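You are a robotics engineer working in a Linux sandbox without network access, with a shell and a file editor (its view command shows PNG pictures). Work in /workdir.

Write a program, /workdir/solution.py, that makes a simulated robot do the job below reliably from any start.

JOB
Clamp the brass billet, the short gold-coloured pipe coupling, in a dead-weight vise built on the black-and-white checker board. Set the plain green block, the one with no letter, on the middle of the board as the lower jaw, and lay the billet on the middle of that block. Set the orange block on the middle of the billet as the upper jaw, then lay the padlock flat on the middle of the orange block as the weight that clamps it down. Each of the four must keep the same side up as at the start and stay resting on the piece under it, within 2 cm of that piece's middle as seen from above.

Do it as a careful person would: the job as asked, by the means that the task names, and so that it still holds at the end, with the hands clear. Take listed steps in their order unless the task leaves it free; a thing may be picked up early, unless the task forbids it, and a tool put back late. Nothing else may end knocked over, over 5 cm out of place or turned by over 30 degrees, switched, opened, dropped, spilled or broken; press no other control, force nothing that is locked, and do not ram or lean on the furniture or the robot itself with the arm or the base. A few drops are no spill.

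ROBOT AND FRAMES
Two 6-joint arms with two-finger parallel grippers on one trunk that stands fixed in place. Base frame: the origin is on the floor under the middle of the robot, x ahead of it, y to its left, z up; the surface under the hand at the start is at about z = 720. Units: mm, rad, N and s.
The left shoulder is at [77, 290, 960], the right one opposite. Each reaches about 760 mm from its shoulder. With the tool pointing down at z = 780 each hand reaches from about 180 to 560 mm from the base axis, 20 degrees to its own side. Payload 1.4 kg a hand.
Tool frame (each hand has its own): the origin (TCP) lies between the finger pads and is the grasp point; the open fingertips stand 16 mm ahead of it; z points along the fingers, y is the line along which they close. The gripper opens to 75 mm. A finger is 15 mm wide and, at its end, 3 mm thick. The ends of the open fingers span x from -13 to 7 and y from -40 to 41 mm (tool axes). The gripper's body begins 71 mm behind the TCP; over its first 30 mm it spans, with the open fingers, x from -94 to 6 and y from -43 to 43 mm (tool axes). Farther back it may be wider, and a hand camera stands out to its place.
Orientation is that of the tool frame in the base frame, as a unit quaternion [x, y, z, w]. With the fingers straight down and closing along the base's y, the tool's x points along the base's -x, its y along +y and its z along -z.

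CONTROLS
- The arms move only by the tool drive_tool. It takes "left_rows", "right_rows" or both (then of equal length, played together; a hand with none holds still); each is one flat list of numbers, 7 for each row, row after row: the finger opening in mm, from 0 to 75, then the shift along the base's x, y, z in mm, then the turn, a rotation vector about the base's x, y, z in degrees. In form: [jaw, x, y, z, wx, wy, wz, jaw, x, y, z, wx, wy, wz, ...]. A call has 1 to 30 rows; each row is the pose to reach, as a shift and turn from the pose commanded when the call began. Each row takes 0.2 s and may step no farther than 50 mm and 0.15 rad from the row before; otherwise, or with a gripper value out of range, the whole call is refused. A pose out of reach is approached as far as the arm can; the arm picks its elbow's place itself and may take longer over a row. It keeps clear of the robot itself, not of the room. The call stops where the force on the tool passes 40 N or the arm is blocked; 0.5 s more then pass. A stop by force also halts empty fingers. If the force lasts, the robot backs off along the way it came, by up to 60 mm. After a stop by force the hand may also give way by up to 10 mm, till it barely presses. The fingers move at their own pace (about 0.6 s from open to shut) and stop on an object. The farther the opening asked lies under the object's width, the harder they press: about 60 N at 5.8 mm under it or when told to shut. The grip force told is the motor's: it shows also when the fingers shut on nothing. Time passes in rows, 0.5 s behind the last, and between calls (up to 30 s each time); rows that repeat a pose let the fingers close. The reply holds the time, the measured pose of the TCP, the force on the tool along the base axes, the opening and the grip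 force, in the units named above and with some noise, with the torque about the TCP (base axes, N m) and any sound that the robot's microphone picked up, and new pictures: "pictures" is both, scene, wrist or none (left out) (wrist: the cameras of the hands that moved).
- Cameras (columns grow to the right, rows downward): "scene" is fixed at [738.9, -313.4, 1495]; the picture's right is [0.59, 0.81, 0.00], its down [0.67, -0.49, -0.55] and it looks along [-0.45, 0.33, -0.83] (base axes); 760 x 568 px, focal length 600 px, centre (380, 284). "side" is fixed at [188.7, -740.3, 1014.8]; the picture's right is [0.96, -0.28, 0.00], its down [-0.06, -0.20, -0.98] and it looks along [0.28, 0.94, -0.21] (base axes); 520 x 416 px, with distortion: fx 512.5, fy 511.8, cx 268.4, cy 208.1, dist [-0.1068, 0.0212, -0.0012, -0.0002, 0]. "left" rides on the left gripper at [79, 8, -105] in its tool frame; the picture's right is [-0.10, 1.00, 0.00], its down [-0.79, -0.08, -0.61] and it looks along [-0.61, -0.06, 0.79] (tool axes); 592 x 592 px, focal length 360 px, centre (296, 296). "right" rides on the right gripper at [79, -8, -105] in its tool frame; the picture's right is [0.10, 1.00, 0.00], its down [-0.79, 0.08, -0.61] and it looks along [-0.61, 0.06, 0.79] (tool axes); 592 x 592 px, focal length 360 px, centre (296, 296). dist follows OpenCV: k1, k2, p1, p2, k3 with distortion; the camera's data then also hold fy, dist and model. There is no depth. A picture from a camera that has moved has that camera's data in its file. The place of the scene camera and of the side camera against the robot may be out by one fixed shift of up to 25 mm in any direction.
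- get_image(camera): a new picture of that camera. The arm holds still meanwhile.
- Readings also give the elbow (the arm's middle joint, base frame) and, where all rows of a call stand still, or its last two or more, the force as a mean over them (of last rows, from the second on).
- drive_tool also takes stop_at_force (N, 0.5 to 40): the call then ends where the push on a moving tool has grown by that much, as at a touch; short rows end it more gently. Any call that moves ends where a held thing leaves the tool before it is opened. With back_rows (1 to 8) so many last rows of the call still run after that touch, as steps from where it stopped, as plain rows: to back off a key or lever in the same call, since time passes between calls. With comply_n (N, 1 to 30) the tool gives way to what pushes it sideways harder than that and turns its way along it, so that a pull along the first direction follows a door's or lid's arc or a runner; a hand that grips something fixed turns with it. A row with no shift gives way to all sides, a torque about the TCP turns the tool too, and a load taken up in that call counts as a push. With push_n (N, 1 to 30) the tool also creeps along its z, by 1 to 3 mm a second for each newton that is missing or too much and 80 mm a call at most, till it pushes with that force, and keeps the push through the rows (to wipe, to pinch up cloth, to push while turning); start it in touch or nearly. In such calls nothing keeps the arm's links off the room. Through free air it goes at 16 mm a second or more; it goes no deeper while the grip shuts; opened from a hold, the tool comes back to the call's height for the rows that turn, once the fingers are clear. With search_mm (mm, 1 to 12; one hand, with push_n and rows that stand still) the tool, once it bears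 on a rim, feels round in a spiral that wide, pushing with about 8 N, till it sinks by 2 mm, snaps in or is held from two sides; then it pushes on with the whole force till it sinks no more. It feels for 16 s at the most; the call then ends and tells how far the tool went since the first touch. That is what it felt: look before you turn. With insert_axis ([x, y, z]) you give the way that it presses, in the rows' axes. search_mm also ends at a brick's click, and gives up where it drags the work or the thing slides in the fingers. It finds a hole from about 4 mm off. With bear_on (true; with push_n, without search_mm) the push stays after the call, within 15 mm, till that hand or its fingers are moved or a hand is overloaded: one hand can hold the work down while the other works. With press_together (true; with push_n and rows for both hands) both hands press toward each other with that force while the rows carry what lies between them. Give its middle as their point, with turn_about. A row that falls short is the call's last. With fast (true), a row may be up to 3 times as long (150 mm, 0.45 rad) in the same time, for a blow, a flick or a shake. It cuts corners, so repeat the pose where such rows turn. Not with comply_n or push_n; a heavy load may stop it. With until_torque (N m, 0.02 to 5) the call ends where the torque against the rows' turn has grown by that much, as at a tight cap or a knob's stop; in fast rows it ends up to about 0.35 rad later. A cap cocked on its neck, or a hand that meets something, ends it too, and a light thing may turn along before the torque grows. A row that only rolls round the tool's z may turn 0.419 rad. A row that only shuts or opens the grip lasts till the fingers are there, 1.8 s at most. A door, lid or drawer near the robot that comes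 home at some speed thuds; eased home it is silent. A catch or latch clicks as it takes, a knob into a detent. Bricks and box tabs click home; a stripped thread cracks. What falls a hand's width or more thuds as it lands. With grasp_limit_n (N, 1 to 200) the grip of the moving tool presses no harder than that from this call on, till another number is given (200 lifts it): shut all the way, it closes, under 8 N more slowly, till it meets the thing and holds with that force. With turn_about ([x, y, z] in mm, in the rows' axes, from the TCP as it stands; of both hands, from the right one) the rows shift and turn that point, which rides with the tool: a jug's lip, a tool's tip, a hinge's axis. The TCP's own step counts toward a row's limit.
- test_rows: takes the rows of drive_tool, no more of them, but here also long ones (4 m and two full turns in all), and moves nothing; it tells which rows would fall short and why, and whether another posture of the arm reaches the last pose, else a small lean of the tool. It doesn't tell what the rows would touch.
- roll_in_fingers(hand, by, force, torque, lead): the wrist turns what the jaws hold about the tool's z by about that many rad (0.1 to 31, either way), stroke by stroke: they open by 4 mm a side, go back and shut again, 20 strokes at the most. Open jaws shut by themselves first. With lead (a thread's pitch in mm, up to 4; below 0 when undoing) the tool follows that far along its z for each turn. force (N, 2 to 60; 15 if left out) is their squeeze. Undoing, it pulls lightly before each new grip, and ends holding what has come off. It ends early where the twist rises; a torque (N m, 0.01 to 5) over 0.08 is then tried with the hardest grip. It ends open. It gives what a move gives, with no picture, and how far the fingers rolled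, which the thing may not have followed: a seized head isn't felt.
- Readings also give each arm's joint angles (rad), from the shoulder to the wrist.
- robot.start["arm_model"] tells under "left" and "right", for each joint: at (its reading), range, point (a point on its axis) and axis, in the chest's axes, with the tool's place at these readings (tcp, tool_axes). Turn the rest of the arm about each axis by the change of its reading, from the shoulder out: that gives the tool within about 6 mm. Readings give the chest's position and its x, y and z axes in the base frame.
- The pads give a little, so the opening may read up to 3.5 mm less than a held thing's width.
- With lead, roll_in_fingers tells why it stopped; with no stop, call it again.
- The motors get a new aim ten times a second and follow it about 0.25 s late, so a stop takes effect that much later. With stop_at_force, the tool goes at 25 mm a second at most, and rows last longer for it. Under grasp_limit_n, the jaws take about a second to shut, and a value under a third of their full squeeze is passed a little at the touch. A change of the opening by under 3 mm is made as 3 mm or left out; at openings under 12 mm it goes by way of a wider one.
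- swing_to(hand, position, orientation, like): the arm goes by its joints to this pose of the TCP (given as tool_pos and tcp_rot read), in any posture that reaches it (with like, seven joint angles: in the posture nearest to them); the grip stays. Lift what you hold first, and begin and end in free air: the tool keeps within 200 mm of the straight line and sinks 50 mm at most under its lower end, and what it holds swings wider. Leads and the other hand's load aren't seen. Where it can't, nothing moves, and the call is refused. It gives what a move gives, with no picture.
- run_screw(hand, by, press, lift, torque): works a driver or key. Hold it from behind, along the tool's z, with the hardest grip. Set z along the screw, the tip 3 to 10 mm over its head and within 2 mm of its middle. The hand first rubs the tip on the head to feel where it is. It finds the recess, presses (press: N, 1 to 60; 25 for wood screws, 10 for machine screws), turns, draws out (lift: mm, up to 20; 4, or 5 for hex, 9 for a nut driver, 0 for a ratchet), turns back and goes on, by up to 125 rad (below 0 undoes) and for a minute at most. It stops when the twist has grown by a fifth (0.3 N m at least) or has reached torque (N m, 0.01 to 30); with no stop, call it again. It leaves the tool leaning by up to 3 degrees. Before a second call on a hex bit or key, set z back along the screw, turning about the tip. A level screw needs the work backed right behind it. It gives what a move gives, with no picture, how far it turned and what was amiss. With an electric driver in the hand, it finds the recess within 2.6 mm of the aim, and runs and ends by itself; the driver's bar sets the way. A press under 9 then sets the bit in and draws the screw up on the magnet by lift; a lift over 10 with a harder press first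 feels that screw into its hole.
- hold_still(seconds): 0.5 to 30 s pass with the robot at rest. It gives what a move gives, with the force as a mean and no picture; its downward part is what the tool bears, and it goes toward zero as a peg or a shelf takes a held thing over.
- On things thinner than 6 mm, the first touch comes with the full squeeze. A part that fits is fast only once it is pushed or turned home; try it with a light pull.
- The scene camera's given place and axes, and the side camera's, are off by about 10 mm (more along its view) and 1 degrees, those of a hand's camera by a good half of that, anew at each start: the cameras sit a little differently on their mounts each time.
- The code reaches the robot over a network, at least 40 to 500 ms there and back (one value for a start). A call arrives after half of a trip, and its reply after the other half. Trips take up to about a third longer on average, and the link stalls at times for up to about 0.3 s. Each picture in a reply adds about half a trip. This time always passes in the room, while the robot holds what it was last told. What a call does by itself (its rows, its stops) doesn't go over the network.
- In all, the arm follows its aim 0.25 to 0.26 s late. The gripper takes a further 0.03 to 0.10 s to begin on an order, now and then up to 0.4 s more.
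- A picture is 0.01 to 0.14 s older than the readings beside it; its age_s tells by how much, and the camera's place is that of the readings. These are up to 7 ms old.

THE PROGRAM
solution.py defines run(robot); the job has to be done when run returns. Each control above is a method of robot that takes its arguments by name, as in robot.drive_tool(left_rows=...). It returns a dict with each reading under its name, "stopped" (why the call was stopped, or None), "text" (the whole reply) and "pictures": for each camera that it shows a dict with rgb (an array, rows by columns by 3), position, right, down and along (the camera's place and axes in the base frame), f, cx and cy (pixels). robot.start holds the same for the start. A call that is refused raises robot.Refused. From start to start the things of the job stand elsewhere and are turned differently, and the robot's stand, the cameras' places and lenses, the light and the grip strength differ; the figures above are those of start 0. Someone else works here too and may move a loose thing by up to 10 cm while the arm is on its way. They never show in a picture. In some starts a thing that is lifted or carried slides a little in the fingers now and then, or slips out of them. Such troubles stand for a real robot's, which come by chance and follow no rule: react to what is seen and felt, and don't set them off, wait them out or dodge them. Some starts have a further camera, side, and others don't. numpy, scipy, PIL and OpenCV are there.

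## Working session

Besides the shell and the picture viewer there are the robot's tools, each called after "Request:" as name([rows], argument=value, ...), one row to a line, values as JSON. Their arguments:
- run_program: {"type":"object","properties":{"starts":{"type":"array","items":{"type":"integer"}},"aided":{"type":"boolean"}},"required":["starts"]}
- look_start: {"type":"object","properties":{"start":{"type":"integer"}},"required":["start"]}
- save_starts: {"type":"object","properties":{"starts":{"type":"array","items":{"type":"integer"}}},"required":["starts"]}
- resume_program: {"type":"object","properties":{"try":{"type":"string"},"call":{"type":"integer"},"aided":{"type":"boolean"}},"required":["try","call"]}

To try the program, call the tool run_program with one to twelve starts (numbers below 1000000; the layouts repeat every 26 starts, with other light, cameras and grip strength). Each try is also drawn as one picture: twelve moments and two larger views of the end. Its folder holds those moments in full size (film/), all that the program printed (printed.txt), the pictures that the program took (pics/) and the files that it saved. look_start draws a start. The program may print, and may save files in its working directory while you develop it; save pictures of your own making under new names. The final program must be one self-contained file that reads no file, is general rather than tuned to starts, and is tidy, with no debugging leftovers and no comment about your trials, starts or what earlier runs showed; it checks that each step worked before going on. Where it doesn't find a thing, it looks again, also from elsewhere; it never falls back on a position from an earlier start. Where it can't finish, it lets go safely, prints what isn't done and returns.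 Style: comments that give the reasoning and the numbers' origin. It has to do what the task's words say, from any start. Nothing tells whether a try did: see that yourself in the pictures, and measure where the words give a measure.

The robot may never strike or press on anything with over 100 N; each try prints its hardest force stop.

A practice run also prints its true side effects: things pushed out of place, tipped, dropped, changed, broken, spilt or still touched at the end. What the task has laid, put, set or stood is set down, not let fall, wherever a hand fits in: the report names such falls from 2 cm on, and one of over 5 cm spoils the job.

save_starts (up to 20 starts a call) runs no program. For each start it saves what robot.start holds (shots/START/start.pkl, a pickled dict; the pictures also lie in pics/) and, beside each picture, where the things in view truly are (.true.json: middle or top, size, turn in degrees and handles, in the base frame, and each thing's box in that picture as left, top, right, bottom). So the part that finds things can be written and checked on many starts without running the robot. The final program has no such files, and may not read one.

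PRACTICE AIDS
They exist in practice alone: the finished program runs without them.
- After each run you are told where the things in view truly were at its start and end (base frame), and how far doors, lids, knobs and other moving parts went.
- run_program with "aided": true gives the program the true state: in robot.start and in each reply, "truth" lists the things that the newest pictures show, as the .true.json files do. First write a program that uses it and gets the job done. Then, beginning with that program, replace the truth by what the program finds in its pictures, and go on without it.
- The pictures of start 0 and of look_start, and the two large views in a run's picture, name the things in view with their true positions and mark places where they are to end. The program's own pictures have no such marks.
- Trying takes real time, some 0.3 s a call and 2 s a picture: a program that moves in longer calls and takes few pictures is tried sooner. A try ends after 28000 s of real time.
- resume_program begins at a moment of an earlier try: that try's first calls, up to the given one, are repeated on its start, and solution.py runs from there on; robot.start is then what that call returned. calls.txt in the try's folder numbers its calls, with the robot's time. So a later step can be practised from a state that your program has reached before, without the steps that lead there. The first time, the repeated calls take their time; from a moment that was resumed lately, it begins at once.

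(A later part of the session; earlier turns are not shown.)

```bash
cd /workdir && cat src/p6_table.py src/p7_plan.py
```

```text
# ---------------------------------------------------------------- what stands where

BIN_RIM = 857.0   # height of the bins behind the board, triangulated from the hand cameras' pictures


def faces(points):
    """The planes (normal, offset) that bound the points' convex hull."""
    return np.unique(ConvexHull(points).equations.round(4), axis=0)


def skin(part):
    """Points on the surface of a convex part, under a centimetre apart."""
    points = []
    for a, b, c in part[ConvexHull(part).simplices]:
        n = int(max(np.linalg.norm([a - b, b - c, c - a], axis=1)) // 8) + 1
        points += [a + (b - a) * i / n + (c - a) * j / n for i in range(n + 1) for j in range(n + 1 - i)]
    points = np.array(points)
    return np.r_[part, points[np.unique(np.round(points / 8), axis=0, return_index=True)[1]]]


FINGER_SKIN = np.concatenate([skin(part) for part in finger_parts(0.0)[:2]])
# The gripper's body, the wrist, the camera's stalk and the camera.
HAND_SKIN = np.concatenate([skin(box_corners(low, high)) for low, high in [
    ((-94, -70, -100), (8, 70, -55)), ((-115, -45, -215), (10, 45, -100)),
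    ((8, -15, -130), (80, 15, -95)), ((64, -24, -120), (94, 24, -90))]])


def hand_skin(opening):
    finger = FINGER_SKIN + [0, opening / 2, 0]
    return np.r_[HAND_SKIN, finger, finger * [1, -1, 1]]


def clearance(points, obstacles):
    """Least distance from the points to the obstacles; near their corners it errs on the low side."""
    return min(((points @ planes[:, :3].T + planes[:, 3]).max(axis=1).min() for planes in obstacles), default=1e3)


class Table:
    """What is known of the things on the table, kept up to date from the hand cameras' pictures."""

    def __init__(self):
        self.board = None
        self.bins = []
        self.places = {}    # piece -> pose
        self.stack = []     # the pieces that have been seen to sit right, from the board up
        self.seen = set()   # the pieces that the latest picture showed clearly
        self.spots = []     # where things have stood, so that the table is known to be there

    def map_bins(self, view):
        """The bins' blue-grey insides are seen through their rims, which gives the rims' outlines."""
        mask = (view.masks["bin"] > 0.5) & (view.cover(view.fingers, 8) == 0)
        mask = cv2.morphologyEx(mask.astype(np.uint8), cv2.MORPH_OPEN, np.ones((7, 7), np.uint8))
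        for contour in cv2.findContours(mask, cv2.RETR_EXTERNAL, cv2.CHAIN_APPROX_NONE)[0]:
            rim = view.on_plane(contour[:, 0], BIN_RIM)[:, :2]
            rim = rim[np.linalg.norm(rim, axis=1) < 1000].astype(np.float32)
            if len(rim) > 150 and cv2.contourArea(contour) > 2500:
                rim = cv2.approxPolyDP(cv2.convexHull(rim), 3, True)[:, 0]
                # 10 mm are added all round for a clip on the rim.
                self.bins.append(faces([[x, y, z] for x, y in rim for z in (TABLE - 50, BIN_RIM)]) - [0, 0, 0, 10])

    def obstacles(self, without=(), above=0):
        """The bins, and the things that rise over the given height, as lists of planes."""
        boxes = [apply(T, piece.box) for piece, T in self.places.items() if piece not in without]
        if self.board is not None:
            boxes.append(apply(self.board, box_corners(BOARD_SIZE * [-0.5, -0.5, -1], BOARD_SIZE * [0.5, 0.5, 0])))
        return [faces(box) for box in boxes if box[:, 2].max() > above + 7] + self.bins

    def hiders(self, view, pieces=(), T=None):
        """What may hide these pieces at T: the fingers, and other pieces nearer to the camera."""
        def distance(P):
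            return np.inf if P is None else np.linalg.norm(P[:3, 3] - view.camera[:3, 3])
        return view.fingers + [apply(P, piece.box) for piece, P in self.places.items()
                               if piece not in pieces and distance(P) < distance(T)]

    def seat(self):
        """The point on which the next piece has to be centred."""
        if not self.stack:
            return self.board[:3, 3].copy()
        top = self.places[self.stack[-1]][:3, 3] + UP * self.stack[-1].height / 2
        if BILLET in self.stack:
            # The billet is the narrow support, so all above it is balanced over its middle.
            top[:2] = self.places[BILLET][:2, 3]
        return top

    def offset(self, piece):
        """The middle of the piece's underside, from the seat."""
        return self.places[piece][:3, 3] - UP * piece.height / 2 - self.seat()

    def free_spots(self, piece):
        """Points on the table with room for the piece. The table is convex, so it is there between known spots."""
        obstacles = self.obstacles([piece])
        spots = [np.r_[a + (b - a) * share, TABLE] for a, b in itertools.combinations(self.spots, 2) for share in (0, 0.35, 0.65, 1)]
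        return [spot for spot in np.unique(np.round(spots), axis=0) if clearance(spot[None], obstacles) > 55]

    def update(self, view, held=None):
        """Follow the pieces in this picture, forget those that have left their place, and look for the lost."""
        self.seen = set()
        loose = [piece for piece in PIECES if piece in self.places and piece not in self.stack + [held]]
        for group in [[piece] for piece in loose] + ([self.stack] if self.stack else []):
            if self.track(view, group):
                self.seen.update(group)
        for piece in list(self.places):
            if piece is not held and self.is_gone(view, piece):
                del self.places[piece]
                self.seen.discard(piece)
                self.stack = list(itertools.takewhile(lambda p: p is not piece, self.stack))
        for piece in PIECES:
            if piece not in self.places:
                self.search(view, piece)

    def track(self, view, group):
        """Fit these pieces as one body, from where they were last seen. Tells whether they showed clearly."""
        base = self.places[group[0]]
        relative = [inv(base) @ self.places[piece] for piece in group]
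        distance = np.linalg.norm(base[:3, 3] - view.camera[:3, 3])
        # Seen from another posture, a thing seems up to a centimetre off.
        result = fit(view, [(piece.material, piece.at(T)) for piece, T in zip(group, relative)],
                     level(base[:3, 3], yaw_of(base)), [8, 8, 4, 0.5 * DEG, 0.5 * DEG, 6 * DEG],
                     self.hiders(view, group, base), reach=max(12 * view.f / distance, 10))
        if result.seen < 0.4 or result.match < 0.6:
            return False
        for piece, T in zip(group, relative):
            self.places[piece] = result.T @ T
        return True

    def is_gone(self, view, piece):
        """Whether most of the piece's place is in view and yet shows hardly any of its colour."""
        T = self.places[piece]
        if not view.within(view.project(T[:3, 3]), 10):
            return False
        whole = view.cover(piece.at(T)) > 0
        shown = whole & (view.cover(self.hiders(view, [piece], T), 3) == 0)
        return shown.sum() > 0.6 * whole.sum() > 0 and np.mean(view.masks[piece.material][shown] > 0.4) < 0.2

    def search(self, view, piece):
        """Fit the piece to each patch of its colour, resting on the table, the board or another piece."""
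        taken = view.fingers + [part for other, T in self.places.items()
                                if other.material == piece.material for part in other.at(T)]
        mask = ((view.masks[piece.material] > 0.4) & (view.cover(taken, 3) == 0)).astype(np.uint8)
        mask = cv2.morphologyEx(mask, cv2.MORPH_OPEN, np.ones((2, 2), np.uint8))
        count, _, stats, middles = cv2.connectedComponentsWithStats(
            cv2.morphologyEx(mask, cv2.MORPH_CLOSE, np.ones((7, 7), np.uint8)))
        supports = [(TABLE, np.zeros(2), np.inf), (BOARD_TOP, self.board[:2, 3], 75)]
        supports += [(T[2, 3] + other.height / 2, T[:2, 3], 30) for other, T in self.places.items()]
        fits = []
        for k, (height, middle, radius) in itertools.product(range(1, count), supports):
            spot = view.on_plane(middles[k], height + piece.height / 2)
            if (stats[k, cv2.CC_STAT_AREA] > 150 and in_work_area(spot) and np.linalg.norm(spot[:2] - middle) < radius
                    and clearance(spot[None], self.bins) > 0):
                for yaw in np.arange(0, piece.period, 22.5 * DEG):
                    T = level(spot, yaw)
                    fits.append(fit(view, [piece.shape], T, [10, 10, 3, 0.5 * DEG, 0.5 * DEG, 15 * DEG],
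                                    self.hiders(view, [piece], T)))
        best = max(fits, key=lambda f: f.seen * f.match, default=None)
        # The right shape meets about 0.9 of its outline, the other brass one about 0.4.
        if best is not None and best.seen * best.match > 0.65:
            T = turned_to_shackle(view, best.T) if piece is PADLOCK else best.T
            if T is not None:
                self.places[piece] = T
                self.seen.add(piece)


def turned_to_shackle(view, T):
    """Of the padlock body's four quarter turns, the one with the shackle's edges all along its arc, or None."""
    grey = cv2.GaussianBlur(view.grey / view.white, (0, 0), 0.8)
    size = int(7 * view.f / np.linalg.norm(T[:3, 3] - view.camera[:3, 3])) | 1
    busy = cv2.morphologyEx(grey, cv2.MORPH_GRADIENT, np.ones((size, size), np.uint8))
    busy[view.cover(PADLOCK.at(T) + view.fingers, size // 2 + 1) > 0] = 0
    body = PADLOCK.parts[0].mean(axis=0)
    turns = [T @ pose(body, UP * k * np.pi / 2) @ pose(-body) for k in range(4)]
    arcs = [view.project(apply(P, SHACKLE)) for P in turns]
    scores = [np.median(sample(busy, arc) * view.within(arc)) for arc in arcs]
    second, first = np.sort(scores)[-2:]
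    return turns[np.argmax(scores)] if first > max(0.2, 1.5 * second) else None


# ---------------------------------------------------------------- choosing grips and ways

BACK = 75.0   # a grip begins and ends this far back along the fingers, where the camera sees the whole piece


def backed(T, distance):
    return T @ pose((0, 0, -distance))


def heading_of(T):
    return np.arctan2(-T[0, 1], T[1, 1])


def grip(piece, T, heading, tilt):
    """Tool pose that grips the piece at T squarely, from the nearest heading that allows it.

    The fingers pass through the balance point and end short of the underside, so that they
    touch neither the table nor the stack. Their lowest corner is at x = 6.5, z = 16.
    """
    heading += wrap(yaw_of(T) - heading, piece.period)
    beyond = (0.32 * piece.height - 6.5 * np.sin(tilt)) / np.cos(tilt)
    return backed(pose(T[:3, 3], tool_axes(heading, tilt)), 16 - beyond)


def rate(arm, T, piece, obstacles):
    """How awkward it is to take or leave the piece with the tool at T, and the opening for that."""
    if abs(wrap(heading_of(T) - arm.heading(T[:3, 3]))) > 95 * DEG:
        return np.inf, None
    postures = [arm.posture(P) for P in (T, moved(T, UP * 25), backed(T, BACK))]
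    if any(q is None for q in postures):
        return np.inf, None
    q = postures[0]
    strain = (max(0, 1.0 - q[2]) / 0.25) ** 2 + ((q[4] - np.pi / 2) / (40 * DEG)) ** 2 + (q[5] / (60 * DEG)) ** 2
    options = []
    for extra, opening in enumerate((75.0, piece.width + 14)):
        room = min(clearance(apply(backed(T, d), hand_skin(opening)), obstacles) for d in (0, 25, 50, BACK))
        options.append((strain + extra + (max(0, 20 - room) / 8) ** 2 if room > 2 else np.inf, opening))
    return min(options)


def best_put(arm, table, piece, in_hand, point):
    """(cost, the piece's yaw, opening) for setting the piece down on the point."""
    obstacles, options = table.obstacles([piece], above=point[2]), []
    for yaw in np.arange(0, 360, 15) * DEG:
        cost, opening = rate(arm, level(point + UP * piece.height / 2, yaw) @ inv(in_hand), piece, obstacles)
        options.append((cost, yaw, opening))
    return min(options, key=lambda option: option[0])


def plan_move(arms, table, piece, point):
    """The best (arm, heading, tilt, opening) to take the piece to the point, or None.

    The piece has to stay level, so the tool keeps its tilt. The farther out, the more tilt
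    it needs; at about 20 degrees the camera sees best, and beyond 45 it would touch the table.
    """
    T = table.places[piece]
    obstacles = table.obstacles([piece], above=T[2, 3] - piece.height / 2)
    takes = []
    for arm, tilt, turn in itertools.product(arms, np.arange(10, 46, 5) * DEG, np.arange(0, 6.2, piece.period)):
        cost, opening = rate(arm, grip(piece, T, yaw_of(T) + turn, tilt), piece, obstacles)
        takes.append((cost + ((tilt / DEG - 20) / 10) ** 2, (arm, yaw_of(T) + turn, tilt, opening)))
    least, best = np.inf, None
    for cost, take in sorted(takes, key=lambda option: option[0]):
        if cost < least:
            arm, heading, tilt, _ = take
            cost += best_put(arm, table, piece, inv(grip(piece, T, heading, tilt)) @ T, point)[0]
            if cost < least:
                least, best = cost, take
    return best


def plan_way(arm, goal, points, obstacles):
    """The shortest way to the goal that keeps these points (in the tool frame) 15 mm clear, or nearly so."""
    def room(T):
        placed = apply(T, points)
        return min(clearance(placed, obstacles), placed[:, 2].min() - TABLE + 5)

    def detours(T):
        home = np.r_[arm.base - T[:2, 3], 0] / np.linalg.norm(arm.base - T[:2, 3])
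        poses = [moved(T, home * back + UP * up) for back in (0, 60, 130) for up in (0, 25, 60, 120)]
        return [T] + [P for P in poses[1:] if arm.posture(P) is not None]

    def length(way):
        return sum(span(A, B) for A, B in zip(way, way[1:]))

    start = arm.tool
    needed = min(5, room(start) - 1, room(goal) - 1)
    least, best = np.inf, None
    for way in sorted(([start, A, B, goal] for A in detours(start) for B in detours(goal)), key=length):
        cost = length(way)
        for A, B in zip(way, way[1:]):
            count = int(span(A, B) // 12) + 1
            for k in range(count):
                if cost < least:
                    gap = room(between(A, B, (k + 0.5) / count))
                    cost += np.inf if gap < needed else span(A, B) / count * (max(0, 15 - gap) / 3) ** 2
        if cost < least:
            least, best = cost, way[1:]
    if best is None:
        raise Trouble("there is no clear way")
    return best
```

```bash
cd /workdir && cat src/p8_job.py src/rec.py src/dev.py lib.py show.py joints.py
```

```text
# ---------------------------------------------------------------- the job

class Job:
    def __init__(self, robot):
        self.robot = robot
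        self.arms = [Arm(robot, "right"), Arm(robot, "left")]
        self.table = Table()
        self.arm = None                       # the arm at work; the other one waits aside
        self.held, self.in_hand = None, None  # the piece in its fingers, and that piece's pose in the tool frame

    # ---- moving and looking

    def go(self, arm, goal):
        if arm is not self.arm:
            self.park()
            self.arm = arm
        points = hand_skin(arm.opening)
        if self.held:
            points = np.r_[points, apply(self.in_hand, skin(self.held.box))]
        arm.follow(plan_way(arm, goal, points, self.table.obstacles([self.held])), pace=18 if self.held else 28)

    def park(self):
        if self.arm:
            self.go(self.arm, pose([240, 1.25 * self.arm.base[1], 960], tool_axes(0, 10 * DEG)))
            self.arm = None

    def look(self):
        """Take a picture with the working hand, and bring all that is known up to date."""
        view = self.arm.look()
        if self.held:
            self.check_grip()
            # Between the pads, a piece can only slide along them and turn about the line of closing.
            tool = self.arm.tool
            result = fit(view, [self.held.shape], tool @ self.in_hand, [4, 1, 4, DEG, 4 * DEG, DEG],
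                         view.fingers, reach=26, axes=tool[:3, :3])
            if result.match < 0.5:
                raise Trouble(f"the {self.held.name} is not seen where the fingers should hold it")
            self.in_hand = inv(tool) @ result.T
            self.table.places[self.held] = result.T
        self.table.update(view, self.held)
        if not self.table.stack and self.held is GREEN:
            self.board = find_board(view, self.table.hiders(view))
        return view

    def check_grip(self):
        if abs(self.arm.opening - self.held.width) > 5:
            raise Trouble(f"the fingers do not hold the {self.held.name}")

    def survey_poses(self):
        """Poses above the bins' rims: first those that show the bins and the whole table, then others."""
        for x, y, z, yaw, tilt in [(440, 165, 1040, 0, 30), (370, 150, 1010, 0, 5), (300, 60, 960, -20, 5),
                                   (350, 300, 960, 0, 10), (450, 60, 960, -30, 15), (440, 250, 950, -40, 20)]:
            for arm in self.arms:
                side = np.sign(arm.base[1])
                yield arm, pose([x, side * y, z], tool_axes(side * yaw * DEG, tilt * DEG))

    def close_poses(self, point):
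        """Clear poses from which a hand sees the point from about 20 cm."""
        obstacles = self.table.obstacles()
        for turn, elevation in [(0, 50), (30, 40), (-30, 40), (0, 30)]:
            for arm in sorted(self.arms, key=lambda arm: np.linalg.norm(arm.base - point[:2])):
                T = aimed(arm, point, arm.heading(point) + turn * DEG, elevation * DEG, 240)
                if arm.posture(T) is not None and clearance(apply(T, hand_skin(75)), obstacles) > 20:
                    yield arm, T
                    break

    def locate(self, piece):
        """Get a clear look at the piece: where it should be, else all over the table."""
        known = self.table.places.get(piece)
        for arm, T in itertools.chain([] if known is None else self.close_poses(known[:3, 3]), self.survey_poses()):
            self.go(arm, T)
            self.look()
            if piece in self.table.seen:
                return
        self.table.places.pop(piece, None)
        raise Trouble(f"the {piece.name} is not to be seen lying right side up")

    # ---- getting ready

    def board_roughly(self):
        picture = self.robot.get_image(camera="scene")["pictures"]["scene"]
        board = find_board(View(picture, camera_pose(picture)))
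        for arm, T in self.survey_poses():
            if board is None:
                self.go(arm, T)
                board = find_board(arm.look())
        if board is None:
            raise Trouble("the board is not to be seen")
        return board[:3, 3]

    def calibrate(self):
        """The hands lie degrees off their readings. Six looks at the board with each show by how much."""
        for self.arm in self.arms:
            self.park()
        middle, sights = self.board_roughly(), []
        for arm in self.arms:
            pictures = []
            for T in calibration_poses(arm, middle):
                self.go(arm, T)
                pictures.append(arm.picture())
                seen = board_in_camera(arm.view(pictures[-1], arm.q))
                if seen is not None:
                    sights.append((arm, arm.q, seen))
            if sum(sight[0] is arm for sight in sights) < 4:
                raise Trouble(f"the {arm.side} camera does not show the whole board often enough")
            arm.find_mount(pictures)
        errors, board, misfits = fit_arm_errors(self.arms, sights)
        if misfits.max() > 3:
            raise Trouble("the looks at the board disagree")
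        for arm, found in zip(self.arms, errors):
            arm.errors, arm.mount = found[:11], arm.mount @ pose(turn=found[11:])
        self.table.board = board

    def survey(self):
        poses = list(self.survey_poses())
        for k in (1, 3, 0, 2):   # one arm's two poses, then the other's
            self.go(*poses[k])
            view = self.look()
            if k < 2:
                self.table.map_bins(view)
        self.table.spots = [T[:2, 3] for T in [self.table.board, *self.table.places.values()]]

    # ---- taking and setting down

    def take(self, piece, arm, heading, tilt, opening):
        planned = self.table.places[piece]
        self.go(arm, backed(grip(piece, planned, heading, tilt), BACK))
        arm.set_jaw(opening)
        # First to where the fingertips are 1 cm over the piece, then round it; each time by a new picture.
        for back in [(piece.height + 8) / np.cos(tilt), 0, 0, 0, 0]:
            self.look()
            if piece not in self.table.seen:
                raise Trouble(f"the {piece.name} is not where it was")
            T = self.table.places[piece]
            goal = grip(piece, T, heading, tilt)
            if span(goal, grip(piece, planned, heading, tilt)) > 25:
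                raise Trouble(f"the {piece.name} has moved")
            miss = apply(inv(goal), arm.tool[:3, 3])
            if np.all(np.abs(miss) < [2, 3, 1.5]):
                break
            if abs(miss[1]) > 3 and miss[2] < -5:
                arm.follow([backed(goal, -miss[2])], pace=8)
            arm.follow([backed(goal, back)], pace=8)
            arm.settle(backed(goal, back))
        else:
            raise Trouble(f"the fingers do not get round the {piece.name}")
        self.held, self.in_hand = piece, inv(goal) @ level(T[:3, 3], yaw_of(T))
        arm.set_jaw(piece.width + 6, piece.width, 0, 0)
        self.check_grip()
        arm.expect_new_load()
        arm.follow([moved(arm.tool, UP * 15)], pace=8)
        self.look()

    def put(self, spot=None):
        """Set the held piece down on the stack, or on a spot of the table."""
        arm, piece, table = self.arm, self.held, self.table

        def point():
            return table.seat() if spot is None else spot

        def over(gap):
            return level(point() + UP * (piece.height / 2 + gap), yaw) @ inv(self.in_hand)

        cost, yaw, opening = best_put(arm, table, piece, self.in_hand, point())
        if cost == np.inf:
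            raise Trouble(f"the {piece.name} cannot be set down as it is held")
        self.go(arm, over(20))
        down = False
        for _ in range(12):
            self.look()
            if spot is None and not table.seen.issuperset(table.stack):
                raise Trouble("the stack is not where it was")
            T = table.places[piece]
            aside, gap = np.linalg.norm(T[:2, 3] - point()[:2]), T[2, 3] - piece.height / 2 - point()[2]
            if down and aside < 3.5:
                return self.release(opening)
            if down:
                arm.follow([moved(arm.tool, UP * 5)], pace=4, learn=False)
            down = not down and aside < 2 and gap < 8 and lean_of(T) < 3 * DEG
            if down:
                self.touch_down(gap)
            else:
                arm.follow([over(5 if aside < 10 else 20)], pace=6)
                arm.settle(over(5 if aside < 10 else 20))
        raise Trouble(f"the {piece.name} does not come to rest over its place")

    def touch_down(self, gap, limit=12):
        """Creep down until the tool stays 2 mm behind. The arm is soft, so that presses with under 1 N."""
        start = self.arm.tool
        for depth in np.arange(gap + 1, gap + limit, 1.5):
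            self.arm.follow([moved(start, -UP * depth)], pace=3, learn=False)
            if self.arm.tool[2, 3] - (start[2, 3] - depth) > 2:
                return
        raise Trouble("nothing is felt under the hand")

    def release(self, opening):
        arm = self.arm
        arm.set_jaw(arm.opening + 4, arm.opening + 4, opening)
        self.held = None
        arm.expect_new_load()
        arm.follow([backed(arm.tool, BACK)], pace=10)
        self.look()

    def move(self, piece):
        """Bring the piece to the seat, or nearer to the arm that can."""
        seat = self.table.seat()
        take = plan_move(self.arms, self.table, piece, seat)
        if take is None:
            base = min((arm.base for arm in self.arms), key=lambda base: np.linalg.norm(base - seat[:2]))
            return self.move_aside(piece, base)
        self.take(piece, *take)
        self.put()

    def move_aside(self, piece, toward):
        for spot in sorted(self.table.free_spots(piece), key=lambda spot: np.linalg.norm(spot[:2] - toward)):
            take = plan_move(self.arms, self.table, piece, spot)
            if take is not None:
                self.take(piece, *take)
                return self.put(spot)
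        raise Trouble(f"no hand can get at the {piece.name}")

    def build(self):
        table = self.table
        for _ in range(14):
            if len(table.stack) == len(PIECES):
                return
            piece = PIECES[len(table.stack)]
            if piece not in table.places:
                self.locate(piece)
            offset = table.offset(piece)
            if np.linalg.norm(offset[:2]) < 10 and abs(offset[2]) < 7:
                if piece not in table.seen:
                    self.locate(piece)
                else:
                    table.stack.append(piece)
            else:
                self.move(piece)


def run(robot):
    job = Job(robot)
    job.calibrate()
    job.survey()
    job.build()
    job.park()

import pickle as _pickle
class Recorder:
    """Development only: keeps every reply."""
    def __init__(self, robot):
        self._r = robot; self.start = robot.start; self.Refused = robot.Refused; self.log = [("start", {}, robot.start)]
    def __getattr__(self, name):
        def call(**kw):
            reply = getattr(self._r, name)(**kw)
            self.log.append((name, kw, reply))
            return reply
        return call
    def save(self): _pickle.dump(self.log, open("log.pkl", "wb"))
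def note(*a):
    with np.printoptions(suppress=True, precision=2, linewidth=200): print(*a, file=open("out.txt", "a"))
def true_things(reply):
    T = {}
    for t in reply.get("truth", []):
        n = t["name"]
        if n == "toy block": n = {(50, 50, 40): "green", (50, 50, 30): "orange"}.get(tuple(t["size"]), n)
        T[{"checker board": "board", "brass coupling": "billet"}.get(n, n)] = t
    return T

import time as _time, traceback as _tb
_run = run
_state = {}
def _name(p): return p.name.split()[0]
def _fmt(T): return np.r_[T[:3,3], yaw_of(T)/DEG, np.arcsin(T[:2,2])/DEG].round(1)
def _wrap(cls, name, after=None, before=None):
    f = getattr(cls, name)
    def g(self, *a, **k):
        if before: before(self, *a, **k)
        r = f(self, *a, **k)
        if after: after(self, r, *a, **k)
        return r
    setattr(cls, name, g)
def _t():
    L = _state['rec'].log
    return f"[{len(L)-1} {L[-1][2].get('t', 0):.0f}s]"
def _after_look(job, view):
    rep = _state['rec'].log[-1][2]; tr = true_things(rep); tb = job.table
    _state['looks'].append(dict(call=len(_state['rec'].log)-1, side=job.arm.side, tool=job.arm.tool, mount=job.arm.mount, opening=job.arm.opening,
        held=job.held and job.held.name, in_hand=job.in_hand, places={p.name: T for p, T in tb.places.items()}, stack=len(tb.stack), board=tb.board, seen=[p.name for p in tb.seen]))
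    s = f"{_t()} look {job.arm.side} tool {job.arm.tool[:3,3].round(1)} open {job.arm.opening} seen {[_name(p) for p in PIECES if p in tb.seen]} lost {[_name(p) for p in PIECES if p not in tb.places]} stack {len(tb.stack)}"
    if job.held: s += f"\n      held {_name(job.held)} in hand {job.in_hand[:3,3].round(1)} pose {_fmt(tb.places[job.held])} fit {_state.get('hfit')}"
    if len(tb.stack) < 4 and tb.board is not None:
        p = PIECES[len(tb.stack)]
        if p in tb.places and np.linalg.norm(tb.offset(p)) < 60:
            s += f"\n      offset {tb.offset(p).round(1)}"
            below = 'board' if p is GREEN else _name(PIECES[len(tb.stack)-1])
            if _name(p) in tr and below in tr:
                a, b = tr[_name(p)], tr[below]
                s += f" true {np.array(a['centre']) - b['centre']} yaw {a['yaw']} {a.get('z_range', '')}"
    note(s)
_fit = fit
def fit(view, shapes, guess, spread, hiders=(), reach=16, axes=None):
    r = _fit(view, shapes, guess, spread, hiders, reach, np.eye(3) if axes is None else axes)
    if axes is not None: _state['hfit'] = (round(float(r.seen), 2), round(float(r.match), 2))
    return r
_wrap(Job, 'look', _after_look)
_wrap(Job, 'take', None, lambda j, p, arm, h, t, o: note(_t(), 'TAKE', p.name, arm.side, 'heading', round(wrap(h)/DEG), 'tilt', round(t/DEG), 'open', o, _fmt(j.table.places[p])))
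_wrap(Job, 'put', None, lambda j, spot=None: note(_t(), 'PUT', j.held.name, spot))
_wrap(Job, 'locate', None, lambda j, p: note(_t(), 'LOCATE', p.name))
_wrap(Job, 'release', None, lambda j, o: note(_t(), 'RELEASE'))
_wrap(Job, 'calibrate', lambda j, r: note(_t(), 'calibrated', _fmt(j.table.board), [(a.errors/DEG).round(1) for a in j.arms]))
_wrap(Job, '__init__', lambda j, r, robot: _state.__setitem__('job', j))
_wrap(Arm, 'follow', lambda a, r, path, pace=28.0, learn=True: note(f"   {_t()} follow {a.side} n{len(path)} pace {pace} to {path[-1][:3,3].round(1)} miss {(difference(a.tool, path[-1])*[1,1,1,57.3,57.3,57.3]).round(1)} lead {a.lead.round(1)} F {_state['rec'].log[-1][2][a.side+'_wrist_force']}"))
_ti = Trouble.__init__
def _tinit(self, *a): note(_t(), 'TROUBLE', *a, '|', _state['rec'].log[-1][2].get('stopped')); _ti(self, *a)
Trouble.__init__ = _tinit
def run(robot):
    _state['rec'] = rec = Recorder(robot); _state['looks'] = []; t0 = _time.process_time()
    try: _run(rec)
    except Exception: note(_tb.format_exc()); print('EXC')
    finally:
        note('cpu', _time.process_time() - t0); rec.save(); _pickle.dump(_state['looks'], open('looks.pkl', 'wb'))
import glob as _g
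for _f in sorted(_g.glob('/workdir/src/p*.py'))+['/workdir/src/rec.py']: exec(compile(open(_f).read(),_f,'exec'))
import pickle, json, sys
np.set_printoptions(suppress=True,linewidth=200,precision=2)
def start(i): return pickle.load(open(f'/workdir/shots/{i}/start.pkl','rb'))
from kin import truth
def draw(view,parts,hidden=None,im=None,k=3,col=(255,0,0)):
    if im is None: im=cv2.resize(view.rgb.astype(np.uint8),None,fx=k,fy=k,interpolation=cv2.INTER_CUBIC)
    _,px,_,_=outline(view,parts,view.cover([]) if hidden is None else hidden)
    for u in px: cv2.circle(im,tuple(int(x) for x in np.round((u+.5)*k-.5)),1,col,-1)
    return im
from lib import *
def views(run):
    L=pickle.load(open(f'runs/{run}/log.pkl','rb')); K=pickle.load(open(f'runs/{run}/looks.pkl','rb'))
    for k in K:
        rep=L[k['call']][2]
        k['view']=View(rep['pictures'][k['side']],k['tool']@k['mount'],[apply(k['tool'],p) for p in finger_parts(k['opening'])+[PALM]]); k['truth']=true_things(rep)
        k['places']={p:k['places'][p.name] for p in PIECES if p.name in k['places']}
    return {k['call']:k for k in K}
def tile(k,z=1,crop=None):
    v=k['view']; im=cv2.resize(v.rgb.astype(np.uint8),None,fx=z,fy=z,interpolation=cv2.INTER_CUBIC); W=Table(); W.places=k['places']
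    for p,T in k['places'].items():
        _,px,_,_=outline(v,p.at(T),v.cover(W.hiders(v,[p],T),3))
        for u in px: cv2.circle(im,tuple(int(x) for x in np.round((u+.5)*z-.5)),0 if z<2 else 1,(255,0,255) if p.name in k['seen'] or p.name==k['held'] else (0,0,255),-1)
    if crop: im=im[crop[1]*z:crop[3]*z,crop[0]*z:crop[2]*z].copy()
    cv2.putText(im,str(k['call']),(5,22),0,0.8,(255,0,0),2); return im
if __name__=='__main__':
    V=views(sys.argv[1]); ims=[tile(V[int(c)],2,(130,0,460,400)) for c in sys.argv[2:]]
    while len(ims)%3 and len(ims)>3: ims.append(0*ims[0])
    cv2.imwrite('viz/a.png',np.vstack([np.hstack(ims[i:i+3]) for i in range(0,len(ims),3)])[:,:,::-1])
from lib import *
import types
def replay(run):
    L=pickle.load(open(f'runs/{run}/log.pkl','rb')); rob=types.SimpleNamespace(start=L[0][2])
    arms={s:Arm(rob,s) for s in('right','left')}; out=[]
    qc={s:a.q.copy() for s,a in arms.items()}
    for k,(n,kw,rep) in enumerate(L):
        for s,a in arms.items():
            if s+'_rows' in kw:
                rows=np.array(kw[s+'_rows']).reshape(-1,7); Q=[]
                for r in rows:
                    T=moved(a.command,np.r_[r[1:4],r[4:]*DEG]); q=a.solve(T,qc[s]); qc[s]=qc[s] if q is None else q; Q.append(qc[s])
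                a.command=T; a.read(rep)
                if rep['stopped']: a.command=a.reading
                out.append((k,s,np.array(Q),a.q.copy(),rep,rows))
    return out
if __name__=='__main__':
    prev={}
    for k,s,Q,q,rep,rows in replay(sys.argv[1]):
        if s in prev and int(sys.argv[2])<=k<=int(sys.argv[3]):
            print(k,s[0],f'{len(Q):2}','dcmd',' '.join(f'{x:6.2f}' for x in(Q[-1]-prev[s][0])/DEG),'| dq',' '.join(f'{x:6.2f}' for x in(q-prev[s][1])/DEG),'| cmd-q',' '.join(f'{x:6.2f}' for x in(Q[-1]-q)/DEG))
        prev[s]=(Q[-1],q)
```

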